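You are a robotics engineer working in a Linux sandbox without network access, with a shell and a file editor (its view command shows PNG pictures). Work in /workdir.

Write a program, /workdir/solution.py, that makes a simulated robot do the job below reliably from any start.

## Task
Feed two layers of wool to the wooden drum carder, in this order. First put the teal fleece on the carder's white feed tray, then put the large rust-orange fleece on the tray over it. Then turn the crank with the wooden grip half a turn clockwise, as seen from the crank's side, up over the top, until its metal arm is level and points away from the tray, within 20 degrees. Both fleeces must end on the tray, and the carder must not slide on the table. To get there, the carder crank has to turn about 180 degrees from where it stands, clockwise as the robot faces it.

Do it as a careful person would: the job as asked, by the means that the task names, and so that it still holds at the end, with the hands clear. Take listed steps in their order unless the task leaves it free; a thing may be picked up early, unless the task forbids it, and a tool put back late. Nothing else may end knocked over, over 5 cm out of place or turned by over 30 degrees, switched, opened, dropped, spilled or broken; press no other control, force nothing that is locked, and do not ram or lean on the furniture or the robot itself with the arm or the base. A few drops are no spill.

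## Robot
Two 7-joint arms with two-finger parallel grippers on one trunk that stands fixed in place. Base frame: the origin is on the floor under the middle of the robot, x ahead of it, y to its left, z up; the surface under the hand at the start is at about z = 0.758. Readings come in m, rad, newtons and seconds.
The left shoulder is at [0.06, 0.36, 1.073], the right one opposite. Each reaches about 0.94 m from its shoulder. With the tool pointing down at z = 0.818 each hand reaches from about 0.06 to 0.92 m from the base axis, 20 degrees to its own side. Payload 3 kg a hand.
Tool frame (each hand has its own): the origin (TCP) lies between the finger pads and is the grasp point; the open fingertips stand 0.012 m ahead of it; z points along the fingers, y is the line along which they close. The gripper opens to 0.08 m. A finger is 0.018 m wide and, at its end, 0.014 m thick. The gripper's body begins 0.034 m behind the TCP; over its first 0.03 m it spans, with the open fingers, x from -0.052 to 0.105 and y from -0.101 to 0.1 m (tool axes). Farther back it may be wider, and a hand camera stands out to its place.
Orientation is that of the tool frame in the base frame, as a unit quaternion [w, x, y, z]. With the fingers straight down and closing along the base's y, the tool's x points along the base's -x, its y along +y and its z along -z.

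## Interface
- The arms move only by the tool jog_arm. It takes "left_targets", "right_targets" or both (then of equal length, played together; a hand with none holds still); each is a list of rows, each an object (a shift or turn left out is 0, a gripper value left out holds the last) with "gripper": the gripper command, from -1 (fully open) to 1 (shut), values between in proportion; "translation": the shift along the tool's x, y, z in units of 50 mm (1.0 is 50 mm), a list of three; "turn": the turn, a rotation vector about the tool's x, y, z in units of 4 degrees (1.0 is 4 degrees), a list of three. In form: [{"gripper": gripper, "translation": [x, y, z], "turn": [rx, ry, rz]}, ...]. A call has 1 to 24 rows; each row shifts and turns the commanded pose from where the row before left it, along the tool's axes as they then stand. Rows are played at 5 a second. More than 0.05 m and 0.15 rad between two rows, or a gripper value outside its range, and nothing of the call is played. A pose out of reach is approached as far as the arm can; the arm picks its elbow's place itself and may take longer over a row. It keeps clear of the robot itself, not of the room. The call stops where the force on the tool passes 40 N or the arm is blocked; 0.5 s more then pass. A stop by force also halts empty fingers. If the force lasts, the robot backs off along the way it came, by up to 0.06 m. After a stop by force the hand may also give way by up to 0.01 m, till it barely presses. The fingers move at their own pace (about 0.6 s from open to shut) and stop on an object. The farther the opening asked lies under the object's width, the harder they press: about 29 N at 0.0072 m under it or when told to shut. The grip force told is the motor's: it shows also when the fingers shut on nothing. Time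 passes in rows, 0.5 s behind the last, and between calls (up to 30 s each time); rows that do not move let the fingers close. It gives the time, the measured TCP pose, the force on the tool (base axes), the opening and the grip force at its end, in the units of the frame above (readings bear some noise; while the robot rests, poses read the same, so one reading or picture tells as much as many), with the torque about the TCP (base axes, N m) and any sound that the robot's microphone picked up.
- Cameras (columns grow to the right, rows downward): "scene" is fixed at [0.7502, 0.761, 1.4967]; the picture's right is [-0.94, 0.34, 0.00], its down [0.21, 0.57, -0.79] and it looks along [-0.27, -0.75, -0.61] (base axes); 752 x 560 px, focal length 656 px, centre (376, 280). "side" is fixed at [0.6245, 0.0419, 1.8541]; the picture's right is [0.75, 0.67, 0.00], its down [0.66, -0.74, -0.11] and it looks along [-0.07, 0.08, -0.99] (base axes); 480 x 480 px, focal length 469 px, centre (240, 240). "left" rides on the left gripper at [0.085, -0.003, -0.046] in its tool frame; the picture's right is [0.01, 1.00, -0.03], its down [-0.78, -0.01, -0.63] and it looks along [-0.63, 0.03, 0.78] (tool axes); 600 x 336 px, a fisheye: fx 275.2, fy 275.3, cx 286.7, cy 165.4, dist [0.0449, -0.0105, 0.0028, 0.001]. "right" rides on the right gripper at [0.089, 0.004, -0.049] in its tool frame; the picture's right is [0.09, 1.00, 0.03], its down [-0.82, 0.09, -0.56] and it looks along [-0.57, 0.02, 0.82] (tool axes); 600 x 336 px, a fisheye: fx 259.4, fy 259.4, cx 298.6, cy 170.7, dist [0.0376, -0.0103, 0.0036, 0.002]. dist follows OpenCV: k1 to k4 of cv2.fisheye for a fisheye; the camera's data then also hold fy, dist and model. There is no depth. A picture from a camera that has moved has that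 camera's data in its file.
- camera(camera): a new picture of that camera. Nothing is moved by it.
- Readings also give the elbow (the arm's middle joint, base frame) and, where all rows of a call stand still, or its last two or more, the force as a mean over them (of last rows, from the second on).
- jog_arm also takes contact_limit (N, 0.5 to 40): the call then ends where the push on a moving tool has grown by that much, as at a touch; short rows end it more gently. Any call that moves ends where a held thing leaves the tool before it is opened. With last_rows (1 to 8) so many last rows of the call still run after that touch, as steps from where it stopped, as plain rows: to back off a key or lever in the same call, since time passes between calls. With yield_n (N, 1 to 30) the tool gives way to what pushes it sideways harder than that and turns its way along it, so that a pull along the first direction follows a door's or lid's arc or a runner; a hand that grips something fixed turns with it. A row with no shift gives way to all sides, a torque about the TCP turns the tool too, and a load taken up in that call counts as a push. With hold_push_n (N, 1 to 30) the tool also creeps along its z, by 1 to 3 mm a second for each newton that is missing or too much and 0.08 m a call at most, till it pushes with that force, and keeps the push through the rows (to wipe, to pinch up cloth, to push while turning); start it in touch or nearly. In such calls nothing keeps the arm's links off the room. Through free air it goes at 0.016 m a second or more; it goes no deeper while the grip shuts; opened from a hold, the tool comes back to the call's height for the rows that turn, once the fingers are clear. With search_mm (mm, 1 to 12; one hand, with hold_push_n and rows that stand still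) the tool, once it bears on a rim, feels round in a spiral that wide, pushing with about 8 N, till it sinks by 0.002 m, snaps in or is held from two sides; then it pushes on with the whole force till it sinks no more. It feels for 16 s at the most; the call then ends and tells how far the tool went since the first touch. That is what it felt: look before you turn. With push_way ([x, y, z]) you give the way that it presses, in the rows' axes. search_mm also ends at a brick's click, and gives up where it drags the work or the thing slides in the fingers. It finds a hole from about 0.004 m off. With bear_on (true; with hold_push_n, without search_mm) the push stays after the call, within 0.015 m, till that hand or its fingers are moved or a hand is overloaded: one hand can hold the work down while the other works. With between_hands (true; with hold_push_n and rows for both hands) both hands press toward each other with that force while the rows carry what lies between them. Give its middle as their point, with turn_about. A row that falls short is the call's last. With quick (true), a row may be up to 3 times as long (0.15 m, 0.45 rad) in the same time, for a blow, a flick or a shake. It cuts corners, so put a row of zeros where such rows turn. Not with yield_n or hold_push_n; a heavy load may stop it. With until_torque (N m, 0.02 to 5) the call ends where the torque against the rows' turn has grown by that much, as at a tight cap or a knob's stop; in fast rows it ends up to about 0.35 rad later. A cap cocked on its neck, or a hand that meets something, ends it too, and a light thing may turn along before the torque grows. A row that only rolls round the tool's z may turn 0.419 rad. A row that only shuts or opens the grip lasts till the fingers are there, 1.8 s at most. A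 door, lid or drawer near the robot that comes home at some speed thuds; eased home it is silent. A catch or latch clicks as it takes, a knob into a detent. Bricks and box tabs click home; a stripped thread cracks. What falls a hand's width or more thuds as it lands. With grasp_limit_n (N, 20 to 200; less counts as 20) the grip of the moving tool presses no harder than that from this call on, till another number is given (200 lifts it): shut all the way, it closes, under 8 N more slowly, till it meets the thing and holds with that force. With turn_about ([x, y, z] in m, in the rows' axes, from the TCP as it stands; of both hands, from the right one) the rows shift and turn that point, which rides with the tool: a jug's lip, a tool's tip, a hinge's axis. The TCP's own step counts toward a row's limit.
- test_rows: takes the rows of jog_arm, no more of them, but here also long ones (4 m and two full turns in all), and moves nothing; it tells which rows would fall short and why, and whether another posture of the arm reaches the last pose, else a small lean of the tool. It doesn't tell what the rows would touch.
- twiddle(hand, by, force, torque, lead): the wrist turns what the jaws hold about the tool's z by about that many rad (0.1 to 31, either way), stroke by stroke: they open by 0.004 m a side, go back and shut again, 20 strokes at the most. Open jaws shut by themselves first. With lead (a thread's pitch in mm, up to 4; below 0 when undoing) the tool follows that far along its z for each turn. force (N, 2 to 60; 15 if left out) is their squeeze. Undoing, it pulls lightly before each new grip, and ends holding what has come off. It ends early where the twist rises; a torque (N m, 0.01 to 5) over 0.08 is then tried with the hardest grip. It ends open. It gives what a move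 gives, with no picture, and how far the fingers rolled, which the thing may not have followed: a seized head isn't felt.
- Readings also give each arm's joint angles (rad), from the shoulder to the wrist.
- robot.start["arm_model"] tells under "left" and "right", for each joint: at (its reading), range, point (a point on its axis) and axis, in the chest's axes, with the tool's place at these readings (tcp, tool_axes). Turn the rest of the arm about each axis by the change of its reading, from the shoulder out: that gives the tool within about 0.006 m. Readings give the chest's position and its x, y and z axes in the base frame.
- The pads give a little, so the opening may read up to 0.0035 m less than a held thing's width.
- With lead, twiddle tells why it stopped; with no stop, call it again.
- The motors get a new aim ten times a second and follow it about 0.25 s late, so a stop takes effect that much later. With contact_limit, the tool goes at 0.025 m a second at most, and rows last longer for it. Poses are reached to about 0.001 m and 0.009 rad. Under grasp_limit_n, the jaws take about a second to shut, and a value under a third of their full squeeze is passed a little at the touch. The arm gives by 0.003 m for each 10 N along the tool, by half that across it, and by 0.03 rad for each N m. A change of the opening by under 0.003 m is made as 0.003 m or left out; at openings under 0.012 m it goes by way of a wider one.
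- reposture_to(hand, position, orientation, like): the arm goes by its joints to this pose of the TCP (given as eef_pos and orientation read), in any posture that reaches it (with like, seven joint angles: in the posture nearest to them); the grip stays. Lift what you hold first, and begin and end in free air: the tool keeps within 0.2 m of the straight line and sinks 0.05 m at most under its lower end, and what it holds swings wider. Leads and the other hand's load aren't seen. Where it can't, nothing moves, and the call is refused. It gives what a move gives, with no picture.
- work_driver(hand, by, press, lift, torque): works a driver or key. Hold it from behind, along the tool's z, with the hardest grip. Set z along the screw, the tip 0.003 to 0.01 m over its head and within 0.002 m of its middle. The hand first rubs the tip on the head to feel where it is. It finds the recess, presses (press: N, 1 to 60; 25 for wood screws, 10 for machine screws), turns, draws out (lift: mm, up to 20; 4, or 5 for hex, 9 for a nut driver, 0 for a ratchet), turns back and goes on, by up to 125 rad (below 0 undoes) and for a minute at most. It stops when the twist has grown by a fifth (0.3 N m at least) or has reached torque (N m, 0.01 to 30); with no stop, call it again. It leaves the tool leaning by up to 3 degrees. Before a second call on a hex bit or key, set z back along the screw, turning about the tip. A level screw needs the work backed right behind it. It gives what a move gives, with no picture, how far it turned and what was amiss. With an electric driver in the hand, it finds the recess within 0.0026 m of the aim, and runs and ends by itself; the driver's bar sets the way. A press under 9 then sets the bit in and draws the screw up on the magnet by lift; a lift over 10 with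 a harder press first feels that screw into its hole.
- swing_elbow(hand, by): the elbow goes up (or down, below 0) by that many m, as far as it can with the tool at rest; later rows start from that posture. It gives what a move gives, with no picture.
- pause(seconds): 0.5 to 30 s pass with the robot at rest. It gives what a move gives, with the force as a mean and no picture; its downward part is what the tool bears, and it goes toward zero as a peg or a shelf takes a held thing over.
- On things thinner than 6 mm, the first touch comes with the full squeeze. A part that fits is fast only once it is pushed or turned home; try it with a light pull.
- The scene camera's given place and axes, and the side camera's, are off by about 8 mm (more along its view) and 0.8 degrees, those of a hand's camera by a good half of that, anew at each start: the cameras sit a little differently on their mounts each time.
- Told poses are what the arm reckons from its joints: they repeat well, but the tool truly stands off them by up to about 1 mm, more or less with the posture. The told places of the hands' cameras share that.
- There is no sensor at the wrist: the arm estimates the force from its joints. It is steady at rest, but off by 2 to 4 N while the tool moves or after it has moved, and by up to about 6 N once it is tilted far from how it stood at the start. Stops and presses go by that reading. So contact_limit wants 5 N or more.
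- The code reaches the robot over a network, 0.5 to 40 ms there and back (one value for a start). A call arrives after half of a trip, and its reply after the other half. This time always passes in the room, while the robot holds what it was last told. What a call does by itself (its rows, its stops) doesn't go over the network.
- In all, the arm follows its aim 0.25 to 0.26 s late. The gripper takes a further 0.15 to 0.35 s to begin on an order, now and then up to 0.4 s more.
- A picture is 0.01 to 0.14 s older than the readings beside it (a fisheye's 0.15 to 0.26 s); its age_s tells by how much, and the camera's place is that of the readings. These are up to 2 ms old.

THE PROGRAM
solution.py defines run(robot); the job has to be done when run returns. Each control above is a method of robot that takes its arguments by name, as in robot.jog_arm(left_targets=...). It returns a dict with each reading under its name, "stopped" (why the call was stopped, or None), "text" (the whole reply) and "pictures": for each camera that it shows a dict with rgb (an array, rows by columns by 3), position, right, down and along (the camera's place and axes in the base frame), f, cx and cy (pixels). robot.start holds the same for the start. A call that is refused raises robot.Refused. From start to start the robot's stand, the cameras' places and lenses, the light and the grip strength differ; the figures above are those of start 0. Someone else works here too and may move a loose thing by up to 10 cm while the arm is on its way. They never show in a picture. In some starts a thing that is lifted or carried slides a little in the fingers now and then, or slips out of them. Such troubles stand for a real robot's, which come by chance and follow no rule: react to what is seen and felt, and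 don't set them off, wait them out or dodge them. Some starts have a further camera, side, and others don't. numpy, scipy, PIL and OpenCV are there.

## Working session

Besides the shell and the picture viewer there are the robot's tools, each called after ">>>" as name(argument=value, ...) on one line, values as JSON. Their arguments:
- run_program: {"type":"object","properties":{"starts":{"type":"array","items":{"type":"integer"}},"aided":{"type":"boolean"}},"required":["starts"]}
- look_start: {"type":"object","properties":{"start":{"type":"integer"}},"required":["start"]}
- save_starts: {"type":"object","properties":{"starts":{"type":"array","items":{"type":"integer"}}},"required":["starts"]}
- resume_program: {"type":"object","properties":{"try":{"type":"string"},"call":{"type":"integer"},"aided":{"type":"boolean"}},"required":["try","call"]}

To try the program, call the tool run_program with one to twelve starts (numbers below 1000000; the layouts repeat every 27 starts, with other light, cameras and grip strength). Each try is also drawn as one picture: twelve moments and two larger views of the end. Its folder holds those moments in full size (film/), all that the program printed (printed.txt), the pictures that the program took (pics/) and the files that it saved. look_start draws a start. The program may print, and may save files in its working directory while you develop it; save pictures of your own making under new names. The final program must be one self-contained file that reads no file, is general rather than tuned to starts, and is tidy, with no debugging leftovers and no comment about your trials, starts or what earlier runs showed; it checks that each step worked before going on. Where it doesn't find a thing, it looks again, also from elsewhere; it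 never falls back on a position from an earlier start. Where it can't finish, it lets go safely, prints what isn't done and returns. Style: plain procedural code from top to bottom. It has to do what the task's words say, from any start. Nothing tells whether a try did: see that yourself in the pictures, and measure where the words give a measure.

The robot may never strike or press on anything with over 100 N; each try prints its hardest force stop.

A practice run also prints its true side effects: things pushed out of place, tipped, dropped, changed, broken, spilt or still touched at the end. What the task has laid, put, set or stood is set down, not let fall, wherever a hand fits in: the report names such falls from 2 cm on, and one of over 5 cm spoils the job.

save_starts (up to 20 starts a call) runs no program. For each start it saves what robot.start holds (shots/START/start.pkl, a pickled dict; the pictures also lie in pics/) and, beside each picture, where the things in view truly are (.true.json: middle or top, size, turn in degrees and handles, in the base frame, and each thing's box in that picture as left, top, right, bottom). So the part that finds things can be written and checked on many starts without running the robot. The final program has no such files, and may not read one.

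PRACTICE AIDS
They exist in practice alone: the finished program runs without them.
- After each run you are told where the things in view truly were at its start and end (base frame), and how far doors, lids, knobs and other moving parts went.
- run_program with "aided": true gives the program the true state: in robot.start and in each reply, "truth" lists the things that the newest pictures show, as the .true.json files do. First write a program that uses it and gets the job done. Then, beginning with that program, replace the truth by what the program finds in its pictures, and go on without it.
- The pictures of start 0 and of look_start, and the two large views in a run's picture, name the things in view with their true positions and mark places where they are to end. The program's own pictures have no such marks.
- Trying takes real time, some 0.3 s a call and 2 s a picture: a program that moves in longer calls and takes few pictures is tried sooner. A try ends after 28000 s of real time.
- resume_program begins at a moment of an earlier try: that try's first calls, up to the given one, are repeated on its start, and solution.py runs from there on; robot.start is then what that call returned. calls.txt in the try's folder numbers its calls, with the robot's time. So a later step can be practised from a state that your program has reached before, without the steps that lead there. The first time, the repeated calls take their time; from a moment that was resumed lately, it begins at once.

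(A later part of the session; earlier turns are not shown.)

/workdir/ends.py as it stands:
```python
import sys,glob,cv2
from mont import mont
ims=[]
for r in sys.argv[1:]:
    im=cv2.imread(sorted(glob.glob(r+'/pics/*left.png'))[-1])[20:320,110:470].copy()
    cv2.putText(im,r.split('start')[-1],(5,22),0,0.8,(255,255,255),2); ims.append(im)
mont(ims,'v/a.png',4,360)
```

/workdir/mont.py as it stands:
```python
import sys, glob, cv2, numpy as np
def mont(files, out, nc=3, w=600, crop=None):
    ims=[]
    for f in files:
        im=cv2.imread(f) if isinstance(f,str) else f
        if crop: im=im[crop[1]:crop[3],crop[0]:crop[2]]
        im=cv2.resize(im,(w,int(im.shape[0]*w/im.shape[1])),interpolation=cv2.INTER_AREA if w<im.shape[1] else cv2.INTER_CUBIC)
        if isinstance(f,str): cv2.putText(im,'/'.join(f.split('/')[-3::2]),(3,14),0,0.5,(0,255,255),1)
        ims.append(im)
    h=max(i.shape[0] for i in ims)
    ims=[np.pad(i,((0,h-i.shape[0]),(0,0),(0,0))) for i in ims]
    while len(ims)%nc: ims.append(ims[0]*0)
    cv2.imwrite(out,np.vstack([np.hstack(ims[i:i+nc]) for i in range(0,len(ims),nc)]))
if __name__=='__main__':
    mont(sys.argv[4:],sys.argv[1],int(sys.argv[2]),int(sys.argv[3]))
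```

View /workdir/v/a.png

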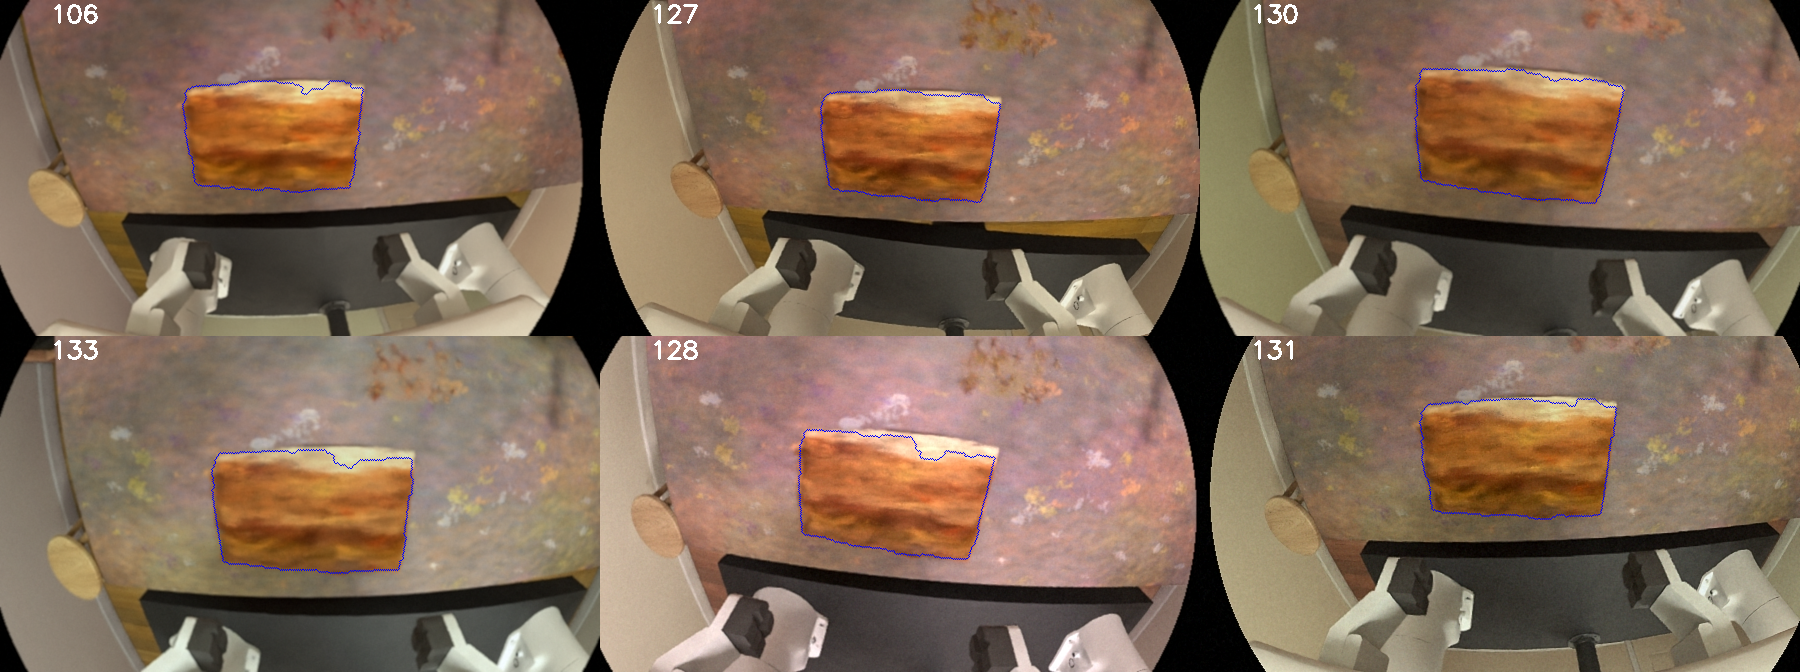

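```bash
cd /workdir && python3 - <<'E'
import glob,cv2
from mont import mont
ims=[]
for r in ('runs/018_start106','runs/018_start127','runs/018_start130'):
    F=sorted(glob.glob(r+'/pics/*left.png'))
    for i in (3,7,11,12):
        im=cv2.imread(F[i])[20:320,110:470].copy(); cv2.putText(im,r[-3:]+' '+F[i].split('/')[-1],(5,22),0,0.6,(255,255,255),2); ims.append(im)
mont(ims,'v/a.png',4,360)
E
sed -n 40,66p runs/018_start127/calls.txt | cut -c1-200
```

```text
40 60.2 s camera
41 61.8 s jog_arm
42 62.8 s pause
43 62.8 s camera
44 62.9 s test_rows
45 65.3 s jog_arm
46 66.3 s pause
47 66.3 s camera
48 69.2 s jog_arm
49 73.4 s jog_arm
50 76.8 s jog_arm
51 80.6 s jog_arm
52 82.1 s jog_arm
53 86.2 s jog_arm
54 88.2 s jog_arm
55 89.5 s jog_arm
56 91.9 s jog_arm
57 93.0 s jog_arm
58 94.3 s jog_arm
59 95.3 s pause
60 95.4 s camera
61 97.9 s jog_arm
62 100.7 s jog_arm
63 101.7 s pause
64 101.7 s camera
65 102.9 s jog_arm
66 103.9 s pause
```

View /workdir/v/a.png

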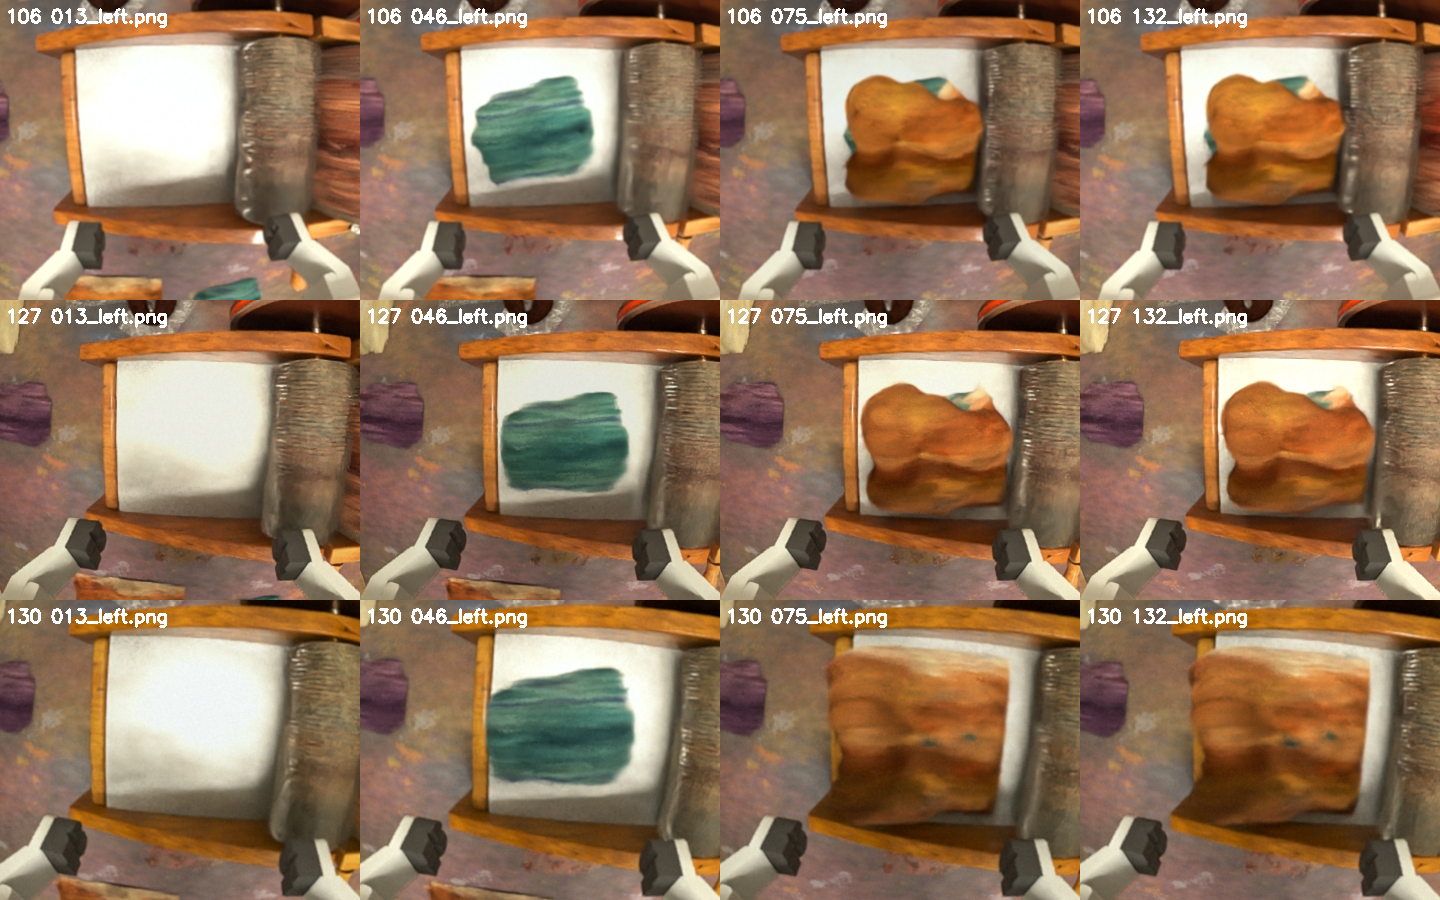

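>>> run_program(starts=[135,2701,54002,270003,8191,31337,77777,123456,404040,655360,812345,999983])

```text
start 135: the program ran to its end; ended at 156 s after 110 calls; force stops 0; side effects: none; picture: runs/019_start135/film.png
truly, at the start (base frame, m): teal wool fleece middle [0.439, 0.047, 0.761], its own corners [[0.363, 0.115, 0.761], [0.391, -0.043, 0.761], [0.514, -0.02, 0.761], [0.486, 0.137, 0.761]], 100% lying open; carder feed tray top [0.822, 0.225, 0.856], turned -84.0 degrees; rust and gold wool fleece middle [0.409, 0.316, 0.761], its own corners [[0.303, 0.434, 0.761], [0.331, 0.177, 0.761], [0.516, 0.197, 0.761], [0.488, 0.454, 0.761]], 100% lying open; carder crank middle [0.711, -0.048, 0.893], turned to -130.0 degrees (shut 0.0, open 360.0); wooden crank grip middle [0.648, 0.005, 0.893], turned to -0.0 degrees (shut 0.0, open 360.0); carding drum middle [0.853, -0.058, 0.892], turned to -130.0 degrees (shut 0.0, open 360.0)
truly, at the end (base frame, m): teal wool fleece middle [0.815, 0.234, 0.862], its own corners [[0.737, 0.278, 0.859], [0.761, 0.231, 0.859], [0.886, 0.238, 0.859], [0.858, 0.309, 0.859]], 72% lying open; carder feed tray top [0.822, 0.225, 0.856], turned -84.0 degrees; rust and gold wool fleece middle [0.82, 0.217, 0.873], its own corners [[0.779, 0.206, 0.874], [0.74, 0.127, 0.859], [0.921, 0.151, 0.859], [0.911, 0.188, 0.859]], 58% lying open; carder crank middle [0.716, -0.099, 0.892], turned to 51.0 degrees (shut 0.0, open 360.0)
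truly, parts that move: carder crank turns from 0 (shut) to 360 (open) degrees: -130 at the start, -130.4 to 51 on the way, 51 at the end; wooden crank grip turns from 0 (shut) to 360 (open) degrees: -0 at the start, -176.2 to 4.9 on the way, -176.2 at the end; carding drum turns from 0 (shut) to 360 (open) degrees: -130 at the start, -130.4 to 51 on the way, 51 at the end; small carding roller turns from 0 (shut) to 360 (open) degrees: 34.9 at the start, -13.7 to 35 on the way, -13.7 at the end; belt tension pulley turns from 0 (shut) to 360 (open) degrees: 185.2 at the start, -72.7 to 185.8 on the way, -72.7 at the end; idler pulley turns from 0 (shut) to 360 (open) degrees: 124.7 at the start, -48.9 to 125.1 on the way, -48.9 at the end
Both fleeces are on the tray and the crank has made half a turn.

start 2701: the program ran to its end; ended at 156 s after 110 calls; force stops 0; side effects: none; picture: runs/019_start2701/film.png
truly, at the start (base frame, m): teal wool fleece middle [0.401, -0.085, 0.755], its own corners [[0.325, -0.018, 0.755], [0.354, -0.175, 0.755], [0.477, -0.152, 0.755], [0.448, 0.005, 0.755]], 100% lying open; carder feed tray top [0.783, 0.094, 0.851], turned -84.0 degrees; rust and gold wool fleece middle [0.371, 0.183, 0.755], its own corners [[0.264, 0.301, 0.755], [0.293, 0.044, 0.755], [0.478, 0.065, 0.755], [0.449, 0.322, 0.755]], 100% lying open; carder crank middle [0.674, -0.179, 0.887], turned to -130.0 degrees (shut 0.0, open 360.0); wooden crank grip middle [0.611, -0.127, 0.887], turned to -0.0 degrees (shut 0.0, open 360.0); carding drum middle [0.816, -0.188, 0.886], turned to -130.0 degrees (shut 0.0, open 360.0)
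truly, at the end (base frame, m): teal wool fleece middle [0.776, 0.113, 0.854], its own corners [[0.7, 0.18, 0.853], [0.73, 0.024, 0.853], [0.852, 0.046, 0.853], [0.822, 0.203, 0.855]], 100% lying open; carder feed tray top [0.783, 0.094, 0.851], turned -84.0 degrees; rust and gold wool fleece middle [0.783, 0.114, 0.867], its own corners [[0.682, 0.117, 0.853], [0.706, 0.011, 0.853], [0.888, 0.034, 0.853], [0.843, 0.121, 0.853]], 64% lying open; carder crank middle [0.679, -0.23, 0.887], turned to 50.9 degrees (shut 0.0, open 360.0)
truly, parts that move: carder crank turns from 0 (shut) to 360 (open) degrees: -130 at the start, -130.1 to 50.9 on the way, 50.9 at the end; wooden crank grip turns from 0 (shut) to 360 (open) degrees: -0 at the start, -176.8 to 3.1 on the way, -176.8 at the end; carding drum turns from 0 (shut) to 360 (open) degrees: -130 at the start, -130.1 to 50.9 on the way, 50.9 at the end; small carding roller turns from 0 (shut) to 360 (open) degrees: 34.9 at the start, -13.7 to 34.9 on the way, -13.7 at the end; idler pulley turns from 0 (shut) to 360 (open) degrees: 124.7 at the start, -48.8 to 124.8 on the way, -48.8 at the end
Both fleeces are on the tray and the crank has made half a turn.

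start 54002: the program ran to its end; ended at 165 s after 110 calls; force stops 0; side effects: none; picture: runs/019_start54002/film.png
truly, at the start (base frame, m): teal wool fleece middle [0.441, -0.062, 0.758], its own corners [[0.38, 0.019, 0.758], [0.378, -0.141, 0.758], [0.503, -0.143, 0.758], [0.505, 0.017, 0.758]], 100% lying open; carder feed tray top [0.852, 0.038, 0.854], turned -95.0 degrees; rust and gold wool fleece middle [0.464, 0.207, 0.758], its own corners [[0.383, 0.343, 0.758], [0.361, 0.086, 0.758], [0.546, 0.07, 0.758], [0.568, 0.327, 0.758]], 100% lying open; carder crank middle [0.69, -0.208, 0.89], turned to -130.0 degrees (shut 0.0, open 360.0); wooden crank grip middle [0.639, -0.144, 0.89], turned to -0.0 degrees (shut 0.0, open 360.0); small carding roller middle [0.882, -0.095, 0.901], turned to 34.9 degrees (shut 0.0, open 360.0); carding drum middle [0.828, -0.245, 0.89], turned to -130.0 degrees (shut 0.0, open 360.0); drum carder middle [0.849, -0.107, 0.873], turned -95.0 degrees
truly, at the end (base frame, m): teal wool fleece middle [0.849, 0.056, 0.857], its own corners [[0.788, 0.137, 0.857], [0.785, -0.023, 0.857], [0.909, -0.025, 0.857], [0.913, 0.134, 0.857]], 100% lying open; carder feed tray top [0.851, 0.038, 0.854], turned -95.0 degrees; rust and gold wool fleece middle [0.853, 0.062, 0.87], its own corners [[0.789, 0.098, 0.862], [0.759, -0.037, 0.857], [0.943, -0.037, 0.857], [0.948, 0.064, 0.857]], 67% lying open; carder crank middle [0.686, -0.259, 0.89], turned to 51.1 degrees (shut 0.0, open 360.0)
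truly, parts that move: carder crank turns from 0 (shut) to 360 (open) degrees: -130 at the start, -130.2 to 51.1 on the way, 51.1 at the end; wooden crank grip turns from 0 (shut) to 360 (open) degrees: -0 at the start, -178.6 to 1.8 on the way, -178.6 at the end; small carding roller turns from 0 (shut) to 360 (open) degrees: 34.9 at the start, -13.7 to 34.9 on the way, -13.7 at the end; carding drum turns from 0 (shut) to 360 (open) degrees: -130 at the start, -130.2 to 51.1 on the way, 51.1 at the end; belt tension pulley turns from 0 (shut) to 360 (open) degrees: 185.2 at the start, -72.7 to 185.4 on the way, -72.7 at the end; idler pulley turns from 0 (shut) to 360 (open) degrees: 124.7 at the start, -49 to 124.8 on the way, -49 at the end
Both fleeces are on the tray and the crank has made half a turn.

start 270003: the program ran to its end; ended at 153 s after 109 calls; force stops 0; side effects: none; picture: runs/019_start270003/film.png
truly, at the start (base frame, m): teal wool fleece middle [0.375, -0.085, 0.756], its own corners [[0.299, -0.017, 0.756], [0.327, -0.175, 0.756], [0.45, -0.153, 0.756], [0.422, 0.005, 0.756]], 100% lying open; carder feed tray top [0.758, 0.092, 0.851], turned -84.0 degrees; rust and gold wool fleece middle [0.346, 0.183, 0.756], its own corners [[0.24, 0.302, 0.756], [0.268, 0.045, 0.756], [0.452, 0.065, 0.756], [0.425, 0.322, 0.756]], 100% lying open; carder crank middle [0.647, -0.181, 0.888], turned to -130.0 degrees (shut 0.0, open 360.0); wooden crank grip middle [0.584, -0.128, 0.888], turned to -0.0 degrees (shut 0.0, open 360.0); carding drum middle [0.789, -0.191, 0.887], turned to -130.0 degrees (shut 0.0, open 360.0); small carding roller middle [0.813, -0.033, 0.899], turned to 34.9 degrees (shut 0.0, open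 360.0); drum carder middle [0.784, -0.052, 0.871], turned -84.0 degrees
truly, at the end (base frame, m): teal wool fleece middle [0.753, 0.107, 0.855], its own corners [[0.678, 0.174, 0.854], [0.706, 0.018, 0.854], [0.829, 0.04, 0.854], [0.8, 0.196, 0.855]], 100% lying open; carder feed tray top [0.758, 0.092, 0.851], turned -84.0 degrees; rust and gold wool fleece middle [0.751, 0.111, 0.868], its own corners [[0.691, 0.121, 0.859], [0.669, 0.012, 0.856], [0.853, 0.032, 0.856], [0.843, 0.098, 0.855]], 61% lying open; carder crank middle [0.652, -0.232, 0.888], turned to 50.9 degrees (shut 0.0, open 360.0); plum wool fleece middle [0.752, 0.438, 0.756], its own corners [[0.688, 0.517, 0.756], [0.691, 0.357, 0.756], [0.816, 0.359, 0.756], [0.813, 0.519, 0.756]], 100% lying open
truly, parts that move: carder crank turns from 0 (shut) to 360 (open) degrees: -130 at the start, -130.1 to 50.9 on the way, 50.9 at the end; wooden crank grip turns from 0 (shut) to 360 (open) degrees: -0 at the start, -179 to 1.1 on the way, -178.9 at the end; carding drum turns from 0 (shut) to 360 (open) degrees: -130 at the start, -130.1 to 50.9 on the way, 50.9 at the end; small carding roller turns from 0 (shut) to 360 (open) degrees: 34.9 at the start, -13.7 to 34.9 on the way, -13.6 at the end; idler pulley turns from 0 (shut) to 360 (open) degrees: 124.7 at the start, -48.9 to 124.8 on the way, -48.8 at the end
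Both fleeces are on the tray and the crank has made half a turn.

start 8191: the program ran to its end; ended at 162 s after 110 calls; force stops 0; side effects: none; picture: runs/019_start8191/film.png
truly, at the start (base frame, m): teal wool fleece middle [0.46, -0.095, 0.758], its own corners [[0.391, -0.021, 0.758], [0.404, -0.18, 0.758], [0.529, -0.17, 0.758], [0.516, -0.01, 0.758]], 100% lying open; carder feed tray top [0.858, 0.044, 0.853], turned -89.0 degrees; rust and gold wool fleece middle [0.457, 0.175, 0.758], its own corners [[0.362, 0.303, 0.758], [0.365, 0.045, 0.758], [0.551, 0.047, 0.758], [0.548, 0.305, 0.758]], 100% lying open; carder crank middle [0.722, -0.216, 0.89], turned to -130.0 degrees (shut 0.0, open 360.0); wooden crank grip middle [0.664, -0.158, 0.89], turned to -0.0 degrees (shut 0.0, open 360.0)
truly, at the end (base frame, m): teal wool fleece middle [0.861, 0.067, 0.858], its own corners [[0.79, 0.133, 0.856], [0.813, 0.045, 0.856], [0.931, 0.023, 0.856], [0.914, 0.146, 0.857]], 85% lying open; carder feed tray top [0.858, 0.044, 0.853], turned -89.0 degrees; rust and gold wool fleece middle [0.856, 0.053, 0.868], its own corners [[0.814, 0.033, 0.868], [0.77, -0.03, 0.856], [0.952, -0.023, 0.856], [0.947, 0.03, 0.861]], 57% lying open; carder crank middle [0.722, -0.268, 0.89], turned to 49.9 degrees (shut 0.0, open 360.0)
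truly, parts that move: carder crank turns from 0 (shut) to 360 (open) degrees: -130 at the start, -131.7 to 49.9 on the way, 49.9 at the end; wooden crank grip turns from 0 (shut) to 360 (open) degrees: -0 at the start, -172.7 to 9.4 on the way, -172.7 at the end; small carding roller turns from 0 (shut) to 360 (open) degrees: 34.9 at the start, -13.4 to 35.3 on the way, -13.4 at the end; carding drum turns from 0 (shut) to 360 (open) degrees: -130 at the start, -131.7 to 49.9 on the way, 49.9 at the end; idler pulley turns from 0 (shut) to 360 (open) degrees: 124.7 at the start, -47.9 to 126.4 on the way, -47.9 at the end
Both fleeces are on the tray and the crank has made half a turn.

start 31337: the program ran to its end; ended at 155 s after 109 calls; force stops 0; side effects: none; picture: runs/019_start31337/film.png
truly, at the start (base frame, m): teal wool fleece middle [0.397, -0.013, 0.762], its own corners [[0.322, 0.055, 0.762], [0.349, -0.102, 0.762], [0.472, -0.081, 0.762], [0.445, 0.077, 0.762]], 100% lying open; carder feed tray top [0.782, 0.162, 0.858], turned -84.0 degrees; rust and gold wool fleece middle [0.37, 0.256, 0.762], its own corners [[0.265, 0.375, 0.762], [0.291, 0.118, 0.762], [0.476, 0.137, 0.762], [0.45, 0.393, 0.762]], 100% lying open; carder crank middle [0.669, -0.11, 0.895], turned to -130.0 degrees (shut 0.0, open 360.0); wooden crank grip middle [0.606, -0.057, 0.895], turned to -0.0 degrees (shut 0.0, open 360.0); carding drum middle [0.811, -0.121, 0.894], turned to -130.0 degrees (shut 0.0, open 360.0)
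truly, at the end (base frame, m): teal wool fleece middle [0.786, 0.166, 0.862], its own corners [[0.705, 0.229, 0.861], [0.747, 0.075, 0.861], [0.867, 0.106, 0.861], [0.814, 0.212, 0.86]], 100% lying open; carder feed tray top [0.782, 0.162, 0.858], turned -84.0 degrees; rust and gold wool fleece middle [0.777, 0.165, 0.874], its own corners [[0.692, 0.138, 0.861], [0.707, 0.062, 0.861], [0.886, 0.1, 0.864], [0.854, 0.172, 0.866]], 58% lying open; carder crank middle [0.674, -0.161, 0.894], turned to 50.6 degrees (shut 0.0, open 360.0)
truly, parts that move: carder crank turns from 0 (shut) to 360 (open) degrees: -130 at the start, -130 to 50.8 on the way, 50.6 at the end; wooden crank grip turns from 0 (shut) to 360 (open) degrees: -0 at the start, -175 to 5.7 on the way, -174.5 at the end; carding drum turns from 0 (shut) to 360 (open) degrees: -130 at the start, -130 to 50.8 on the way, 50.6 at the end; small carding roller turns from 0 (shut) to 360 (open) degrees: 34.9 at the start, -13.6 to 34.9 on the way, -13.6 at the end; idler pulley turns from 0 (shut) to 360 (open) degrees: 124.7 at the start, -48.7 to 124.7 on the way, -48.6 at the end
Both fleeces are on the tray and the crank has made half a turn.

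start 77777: the program ran to its end; ended at 155 s after 110 calls; force stops 0; side effects: none; picture: runs/019_start77777/film.png
truly, at the start (base frame, m): teal wool fleece middle [0.397, -0.013, 0.762], its own corners [[0.322, 0.055, 0.762], [0.349, -0.102, 0.762], [0.472, -0.081, 0.762], [0.445, 0.077, 0.762]], 100% lying open; carder feed tray top [0.782, 0.162, 0.858], turned -84.0 degrees; rust and gold wool fleece middle [0.37, 0.256, 0.762], its own corners [[0.265, 0.375, 0.762], [0.291, 0.118, 0.762], [0.476, 0.137, 0.762], [0.45, 0.393, 0.762]], 100% lying open; carder crank middle [0.669, -0.11, 0.895], turned to -130.0 degrees (shut 0.0, open 360.0); wooden crank grip middle [0.606, -0.057, 0.895], turned to -0.0 degrees (shut 0.0, open 360.0); carding drum middle [0.811, -0.121, 0.894], turned to -130.0 degrees (shut 0.0, open 360.0); idler pulley middle [0.959, -0.201, 0.895], turned to 124.7 degrees (shut 0.0, open 360.0); small carding roller middle [0.836, 0.037, 0.905], turned to 34.9 degrees (shut 0.0, open 360.0); drum carder middle [0.806, 0.018, 0.877], turned -84.0 degrees; white packing brush middle [0.826, -0.363, 0.788], turned -3.0 degrees
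truly, at the end (base frame, m): teal wool fleece middle [0.78, 0.167, 0.863], its own corners [[0.705, 0.226, 0.861], [0.729, 0.132, 0.861], [0.846, 0.148, 0.861], [0.824, 0.251, 0.861]], 85% lying open; carder feed tray top [0.782, 0.162, 0.858], turned -84.0 degrees; rust and gold wool fleece middle [0.769, 0.155, 0.88], its own corners [[0.74, 0.168, 0.866], [0.729, 0.093, 0.861], [0.851, 0.119, 0.87], [0.79, 0.182, 0.867]], 46% lying open; carder crank middle [0.674, -0.162, 0.894], turned to 50.6 degrees (shut 0.0, open 360.0)
truly, parts that move: carder crank turns from 0 (shut) to 360 (open) degrees: -130 at the start, -130 to 51.1 on the way, 50.6 at the end; wooden crank grip turns from 0 (shut) to 360 (open) degrees: -0 at the start, -181.6 to -0 on the way, -181.1 at the end; carding drum turns from 0 (shut) to 360 (open) degrees: -130 at the start, -130 to 51.1 on the way, 50.6 at the end; idler pulley turns from 0 (shut) to 360 (open) degrees: 124.7 at the start, -49.1 to 124.7 on the way, -48.5 at the end; small carding roller turns from 0 (shut) to 360 (open) degrees: 34.9 at the start, -13.7 to 34.9 on the way, -13.6 at the end
Both fleeces are on the tray and the crank has made half a turn.

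start 123456: the program ran to its end; ended at 161 s after 110 calls; force stops 0; side effects: none; picture: runs/019_start123456/film.png
truly, at the start (base frame, m): teal wool fleece middle [0.346, -0.109, 0.759], its own corners [[0.278, -0.034, 0.759], [0.288, -0.193, 0.759], [0.413, -0.185, 0.759], [0.403, -0.026, 0.759]], 100% lying open; carder feed tray top [0.746, 0.024, 0.855], turned -90.0 degrees; rust and gold wool fleece middle [0.347, 0.161, 0.759], its own corners [[0.255, 0.29, 0.759], [0.253, 0.032, 0.759], [0.439, 0.031, 0.759], [0.441, 0.289, 0.759]], 100% lying open; carder crank middle [0.605, -0.235, 0.891], turned to -130.0 degrees (shut 0.0, open 360.0); wooden crank grip middle [0.549, -0.175, 0.891], turned to -0.0 degrees (shut 0.0, open 360.0); small carding roller middle [0.787, -0.106, 0.902], turned to 34.9 degrees (shut 0.0, open 360.0); carding drum middle [0.746, -0.26, 0.891], turned to -130.0 degrees (shut 0.0, open 360.0); drum carder middle [0.755, -0.121, 0.874], turned -90.0 degrees
truly, at the end (base frame, m): teal wool fleece middle [0.747, 0.038, 0.858], its own corners [[0.677, 0.112, 0.858], [0.692, -0.046, 0.857], [0.815, -0.036, 0.857], [0.801, 0.123, 0.858]], 100% lying open; carder feed tray top [0.746, 0.024, 0.855], turned -90.0 degrees; rust and gold wool fleece middle [0.745, 0.039, 0.871], its own corners [[0.654, 0.017, 0.857], [0.652, -0.047, 0.858], [0.838, -0.049, 0.858], [0.819, 0.056, 0.857]], 61% lying open; carder crank middle [0.605, -0.286, 0.891], turned to 50.7 degrees (shut 0.0, open 360.0); wooden crank grip middle [0.548, -0.345, 0.89], turned to -180.4 degrees (shut 0.0, open 360.0); doffer pin middle [0.649, -0.689, 0.765], turned 27.0 degrees
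truly, parts that move: carder crank turns from 0 (shut) to 360 (open) degrees: -130 at the start, -130 to 50.7 on the way, 50.7 at the end; wooden crank grip turns from 0 (shut) to 360 (open) degrees: -0 at the start, -180.4 to 0.1 on the way, -180.4 at the end; small carding roller turns from 0 (shut) to 360 (open) degrees: 34.9 at the start, -13.6 to 34.9 on the way, -13.6 at the end; carding drum turns from 0 (shut) to 360 (open) degrees: -130 at the start, -130 to 50.7 on the way, 50.7 at the end; idler pulley turns from 0 (shut) to 360 (open) degrees: 124.7 at the start, -48.6 to 124.7 on the way, -48.6 at the end
Both fleeces are on the tray and the crank has made half a turn.

start 404040: the program ran to its end; ended at 155 s after 110 calls; force stops 0; side effects: none; picture: runs/019_start404040/film.png
truly, at the start (base frame, m): teal wool fleece middle [0.346, -0.109, 0.759], its own corners [[0.278, -0.034, 0.759], [0.288, -0.193, 0.759], [0.413, -0.185, 0.759], [0.403, -0.026, 0.759]], 100% lying open; carder feed tray top [0.746, 0.023, 0.855], turned -90.0 degrees; rust and gold wool fleece middle [0.347, 0.161, 0.759], its own corners [[0.255, 0.29, 0.759], [0.253, 0.032, 0.759], [0.439, 0.031, 0.759], [0.441, 0.289, 0.759]], 100% lying open; carder crank middle [0.605, -0.235, 0.891], turned to -130.0 degrees (shut 0.0, open 360.0); wooden crank grip middle [0.549, -0.176, 0.891], turned to -0.0 degrees (shut 0.0, open 360.0); carding drum middle [0.746, -0.261, 0.891], turned to -130.0 degrees (shut 0.0, open 360.0)
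truly, at the end (base frame, m): teal wool fleece middle [0.746, 0.033, 0.858], its own corners [[0.679, 0.109, 0.858], [0.689, -0.051, 0.858], [0.814, -0.042, 0.858], [0.803, 0.118, 0.858]], 100% lying open; carder feed tray top [0.746, 0.024, 0.855], turned -90.0 degrees; rust and gold wool fleece middle [0.737, 0.037, 0.878], its own corners [[0.725, 0.064, 0.863], [0.67, -0.037, 0.862], [0.824, -0.018, 0.863], [0.795, 0.061, 0.863]], 44% lying open; carder crank middle [0.605, -0.286, 0.891], turned to 50.8 degrees (shut 0.0, open 360.0); wooden crank grip middle [0.547, -0.345, 0.89], turned to -175.4 degrees (shut 0.0, open 360.0); doffer pin middle [0.649, -0.689, 0.765], turned 27.0 degrees
truly, parts that move: carder crank turns from 0 (shut) to 360 (open) degrees: -130 at the start, -130 to 50.8 on the way, 50.8 at the end; wooden crank grip turns from 0 (shut) to 360 (open) degrees: -0 at the start, -175.4 to 5 on the way, -175.4 at the end; carding drum turns from 0 (shut) to 360 (open) degrees: -130 at the start, -130 to 50.8 on the way, 50.8 at the end; small carding roller turns from 0 (shut) to 360 (open) degrees: 34.9 at the start, -13.6 to 34.9 on the way, -13.6 at the end; belt tension pulley turns from 0 (shut) to 360 (open) degrees: 185.2 at the start, -72.4 to 185.2 on the way, -72.4 at the end; idler pulley turns from 0 (shut) to 360 (open) degrees: 124.7 at the start, -48.7 to 124.7 on the way, -48.7 at the end
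Both fleeces are on the tray and the crank has made half a turn.

start 655360: the program ran to its end; ended at 154 s after 110 calls; force stops 0; side effects: none; picture: runs/019_start655360/film.png
truly, at the start (base frame, m): teal wool fleece middle [0.403, -0.126, 0.772], its own corners [[0.332, -0.053, 0.772], [0.349, -0.212, 0.772], [0.473, -0.199, 0.772], [0.457, -0.04, 0.772]], 100% lying open; carder feed tray top [0.798, 0.022, 0.868], turned -88.0 degrees; rust and gold wool fleece middle [0.394, 0.144, 0.772], its own corners [[0.297, 0.27, 0.772], [0.305, 0.012, 0.772], [0.491, 0.018, 0.772], [0.482, 0.276, 0.772]], 100% lying open; carder crank middle [0.667, -0.242, 0.905], turned to -130.0 degrees (shut 0.0, open 360.0); wooden crank grip middle [0.608, -0.184, 0.905], turned to -0.0 degrees (shut 0.0, open 360.0); carding drum middle [0.808, -0.262, 0.904], turned to -130.0 degrees (shut 0.0, open 360.0)
truly, at the end (base frame, m): teal wool fleece middle [0.797, 0.036, 0.871], its own corners [[0.729, 0.111, 0.871], [0.74, -0.048, 0.871], [0.864, -0.039, 0.871], [0.853, 0.119, 0.871]], 100% lying open; carder feed tray top [0.798, 0.022, 0.868], turned -88.0 degrees; rust and gold wool fleece middle [0.795, 0.05, 0.886], its own corners [[0.725, 0.08, 0.873], [0.718, -0.058, 0.873], [0.897, -0.031, 0.882], [0.884, 0.058, 0.871]], 64% lying open; carder crank middle [0.669, -0.294, 0.904], turned to 50.5 degrees (shut 0.0, open 360.0); wooden crank grip middle [0.614, -0.355, 0.904], turned to -173.6 degrees (shut 0.0, open 360.0)
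truly, parts that move: carder crank turns from 0 (shut) to 360 (open) degrees: -130 at the start, -131.2 to 50.5 on the way, 50.5 at the end; wooden crank grip turns from 0 (shut) to 360 (open) degrees: -0 at the start, -173.6 to 8.3 on the way, -173.6 at the end; carding drum turns from 0 (shut) to 360 (open) degrees: -130 at the start, -131.2 to 50.5 on the way, 50.5 at the end; small carding roller turns from 0 (shut) to 360 (open) degrees: 34.9 at the start, -13.6 to 35.2 on the way, -13.6 at the end; idler pulley turns from 0 (shut) to 360 (open) degrees: 124.7 at the start, -48.5 to 125.9 on the way, -48.5 at the end
Both fleeces are on the tray and the crank has made half a turn.

start 812345: the program ran to its end; ended at 155 s after 109 calls; force stops 0; side effects: none; picture: runs/019_start812345/film.png
truly, at the start (base frame, m): teal wool fleece middle [0.351, -0.097, 0.765], its own corners [[0.282, -0.022, 0.765], [0.295, -0.182, 0.765], [0.42, -0.172, 0.765], [0.407, -0.012, 0.765]], 100% lying open; carder feed tray top [0.75, 0.042, 0.861], turned -89.0 degrees; rust and gold wool fleece middle [0.348, 0.173, 0.765], its own corners [[0.254, 0.301, 0.765], [0.257, 0.043, 0.765], [0.443, 0.045, 0.765], [0.44, 0.303, 0.765]], 100% lying open; carder crank middle [0.612, -0.219, 0.898], turned to -130.0 degrees (shut 0.0, open 360.0); wooden crank grip middle [0.555, -0.16, 0.898], turned to -0.0 degrees (shut 0.0, open 360.0); carding drum middle [0.753, -0.242, 0.897], turned to -130.0 degrees (shut 0.0, open 360.0)
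truly, at the end (base frame, m): teal wool fleece middle [0.749, 0.059, 0.867], its own corners [[0.69, 0.135, 0.864], [0.697, 0.034, 0.863], [0.812, 0.029, 0.864], [0.788, 0.071, 0.864]], 77% lying open; carder feed tray top [0.749, 0.042, 0.861], turned -89.0 degrees; rust and gold wool fleece middle [0.746, 0.056, 0.876], its own corners [[0.657, 0.031, 0.864], [0.658, -0.035, 0.864], [0.839, -0.03, 0.864], [0.839, 0.051, 0.864]], 60% lying open; carder crank middle [0.613, -0.271, 0.897], turned to 50.4 degrees (shut 0.0, open 360.0); wooden crank grip middle [0.557, -0.33, 0.897], turned to -172.9 degrees (shut 0.0, open 360.0); doffer pin middle [0.662, -0.665, 0.772], turned -1.0 degrees
truly, parts that move: carder crank turns from 0 (shut) to 360 (open) degrees: -130 at the start, -131.4 to 50.4 on the way, 50.4 at the end; wooden crank grip turns from 0 (shut) to 360 (open) degrees: -0 at the start, -172.9 to 8.6 on the way, -172.9 at the end; carding drum turns from 0 (shut) to 360 (open) degrees: -130 at the start, -131.4 to 50.4 on the way, 50.4 at the end; small carding roller turns from 0 (shut) to 360 (open) degrees: 34.9 at the start, -13.5 to 35.2 on the way, -13.5 at the end; belt tension pulley turns from 0 (shut) to 360 (open) degrees: 185.2 at the start, -71.8 to 187.1 on the way, -71.8 at the end; idler pulley turns from 0 (shut) to 360 (open) degrees: 124.7 at the start, -48.4 to 126 on the way, -48.4 at the end
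Both fleeces are on the tray and the crank has made half a turn.

start 999983: the program ran to its end; ended at 156 s after 110 calls; force stops 0; side effects: none; picture: runs/019_start999983/film.png
truly, at the start (base frame, m): teal wool fleece middle [0.401, -0.104, 0.765], its own corners [[0.326, -0.036, 0.765], [0.353, -0.193, 0.765], [0.477, -0.172, 0.765], [0.449, -0.014, 0.765]], 100% lying open; carder feed tray top [0.785, 0.072, 0.861], turned -84.0 degrees; rust and gold wool fleece middle [0.373, 0.165, 0.765], its own corners [[0.267, 0.284, 0.765], [0.294, 0.027, 0.765], [0.479, 0.046, 0.765], [0.452, 0.303, 0.765]], 100% lying open; carder crank middle [0.673, -0.2, 0.897], turned to -130.0 degrees (shut 0.0, open 360.0); wooden crank grip middle [0.61, -0.147, 0.897], turned to -0.0 degrees (shut 0.0, open 360.0); small carding roller middle [0.84, -0.053, 0.908], turned to 34.9 degrees (shut 0.0, open 360.0); drum carder middle [0.81, -0.071, 0.88], turned -84.0 degrees; carding drum middle [0.815, -0.21, 0.896], turned to -130.0 degrees (shut 0.0, open 360.0)
truly, at the end (base frame, m): teal wool fleece middle [0.782, 0.084, 0.863], its own corners [[0.705, 0.15, 0.863], [0.736, -0.007, 0.863], [0.858, 0.017, 0.863], [0.827, 0.174, 0.864]], 100% lying open; carder feed tray top [0.785, 0.072, 0.861], turned -84.0 degrees; rust and gold wool fleece middle [0.783, 0.086, 0.876], its own corners [[0.693, 0.06, 0.863], [0.702, -0.014, 0.863], [0.885, 0.006, 0.863], [0.876, 0.077, 0.863]], 62% lying open; carder crank middle [0.678, -0.251, 0.897], turned to 51.0 degrees (shut 0.0, open 360.0); plum wool fleece middle [0.779, 0.418, 0.765], its own corners [[0.715, 0.497, 0.765], [0.718, 0.337, 0.765], [0.843, 0.339, 0.765], [0.84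, 0.499, 0.765]], 100% lying open
truly, parts that move: carder crank turns from 0 (shut) to 360 (open) degrees: -130 at the start, -130 to 51 on the way, 51 at the end; wooden crank grip turns from 0 (shut) to 360 (open) degrees: -0 at the start, -179.8 to 0.6 on the way, -179.7 at the end; small carding roller turns from 0 (shut) to 360 (open) degrees: 34.9 at the start, -13.7 to 34.9 on the way, -13.7 at the end; carding drum turns from 0 (shut) to 360 (open) degrees: -130 at the start, -130 to 51 on the way, 51 at the end; belt tension pulley turns from 0 (shut) to 360 (open) degrees: 185.2 at the start, -72.6 to 185.2 on the way, -72.6 at the end; idler pulley turns from 0 (shut) to 360 (open) degrees: 124.7 at the start, -48.9 to 124.7 on the way, -48.9 at the end
Both fleeces are on the tray and the crank has made half a turn.
```

```bash
cd /workdir && python3 ends.py runs/019*; md5sum solution.py main.py; grep -nE "open\(|imwrite|pickle|truth|start ?[0-9]|print\(" solution.py; sed -n 238,270p solution.py
```

```text
eb67a670aa4f6029a820daf1efb9081d  solution.py
eb67a670aa4f6029a820daf1efb9081d  main.py
612:        print("Both fleeces are on the tray and the crank has made half a turn.")
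617:        print(f"Stopped: {trouble}. Not done: {', '.join(to_do)}.")


def fit_tray(carder, views):
    """Fit the carder's frame to the three edges where the tray meets wood. None if they don't fit."""
    edges = [((1, 0), TRAY_HALF_WIDTH), ((-1, 0), TRAY_HALF_WIDTH), ((0, 1), TRAY_END)]
    along, across = np.linspace(-0.075, 0.075, 31)[:, None], np.linspace(-0.018, 0.026, 89)[None, :]
    marks = []
    for view in views:
        for (nx, ny), distance in edges:
            points = at(carder, nx * (distance + across) + ny * along, ny * (distance + across) + nx * along, 0)
            colour, seen = sample(view, points)
            rise = ndimage.gaussian_filter1d(colour[..., 0] - colour[..., 2], 2, axis=1, order=1)
            share = 0.5 if nx < 0 else 0.0  # the near wall's shadow makes a weaker edge of its own
            least = max(0.016, share * np.median(rise.max(axis=1)))
            peaks = (rise > least) & (rise == ndimage.maximum_filter1d(rise, 9, axis=1))
            for i, j in enumerate(peaks.argmax(axis=1)):
                if j > 0 and seen[i, :j + 8].all():
                    marks.append([*view["position"], *(points[i, j] - view["position"]), nx, ny, distance])
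    if len(marks) < 40 * len(views):
        return None
    eyes, rays, normals, distances = np.split(np.array(marks), [3, 6, 8], axis=1)

    def misses(guess):
        hits = eyes + rays * (guess[2] - eyes[:, 2:]) / rays[:, 2:]
        return (within({"origin": guess[:3], "yaw": guess[3]}, hits)[:, :2] * normals).sum(1) - distances[:, 0]

    fit = least_squares(misses, [*carder["origin"], carder["yaw"]], loss="soft_l1", f_scale=0.0005)
    if np.median(np.abs(fit.fun)) > 0.002 or abs(fit.x[2] - carder["origin"][2]) > 0.04:
        return None
    return dict(carder, origin=fit.x[:3], yaw=fit.x[3])


def over_tray(carder, y=0.02):
```

View /workdir/v/a.png

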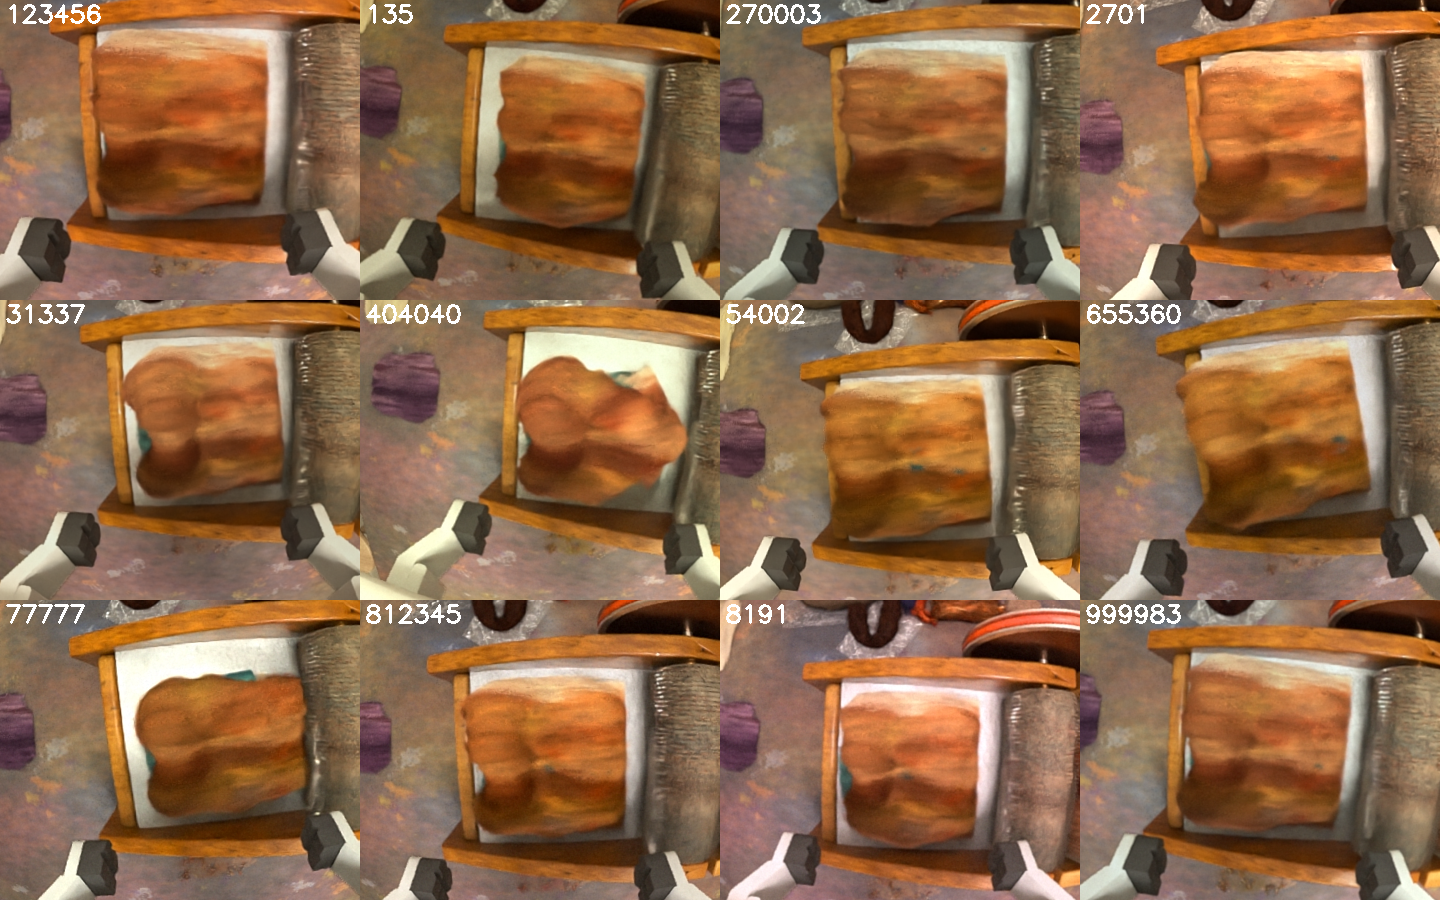

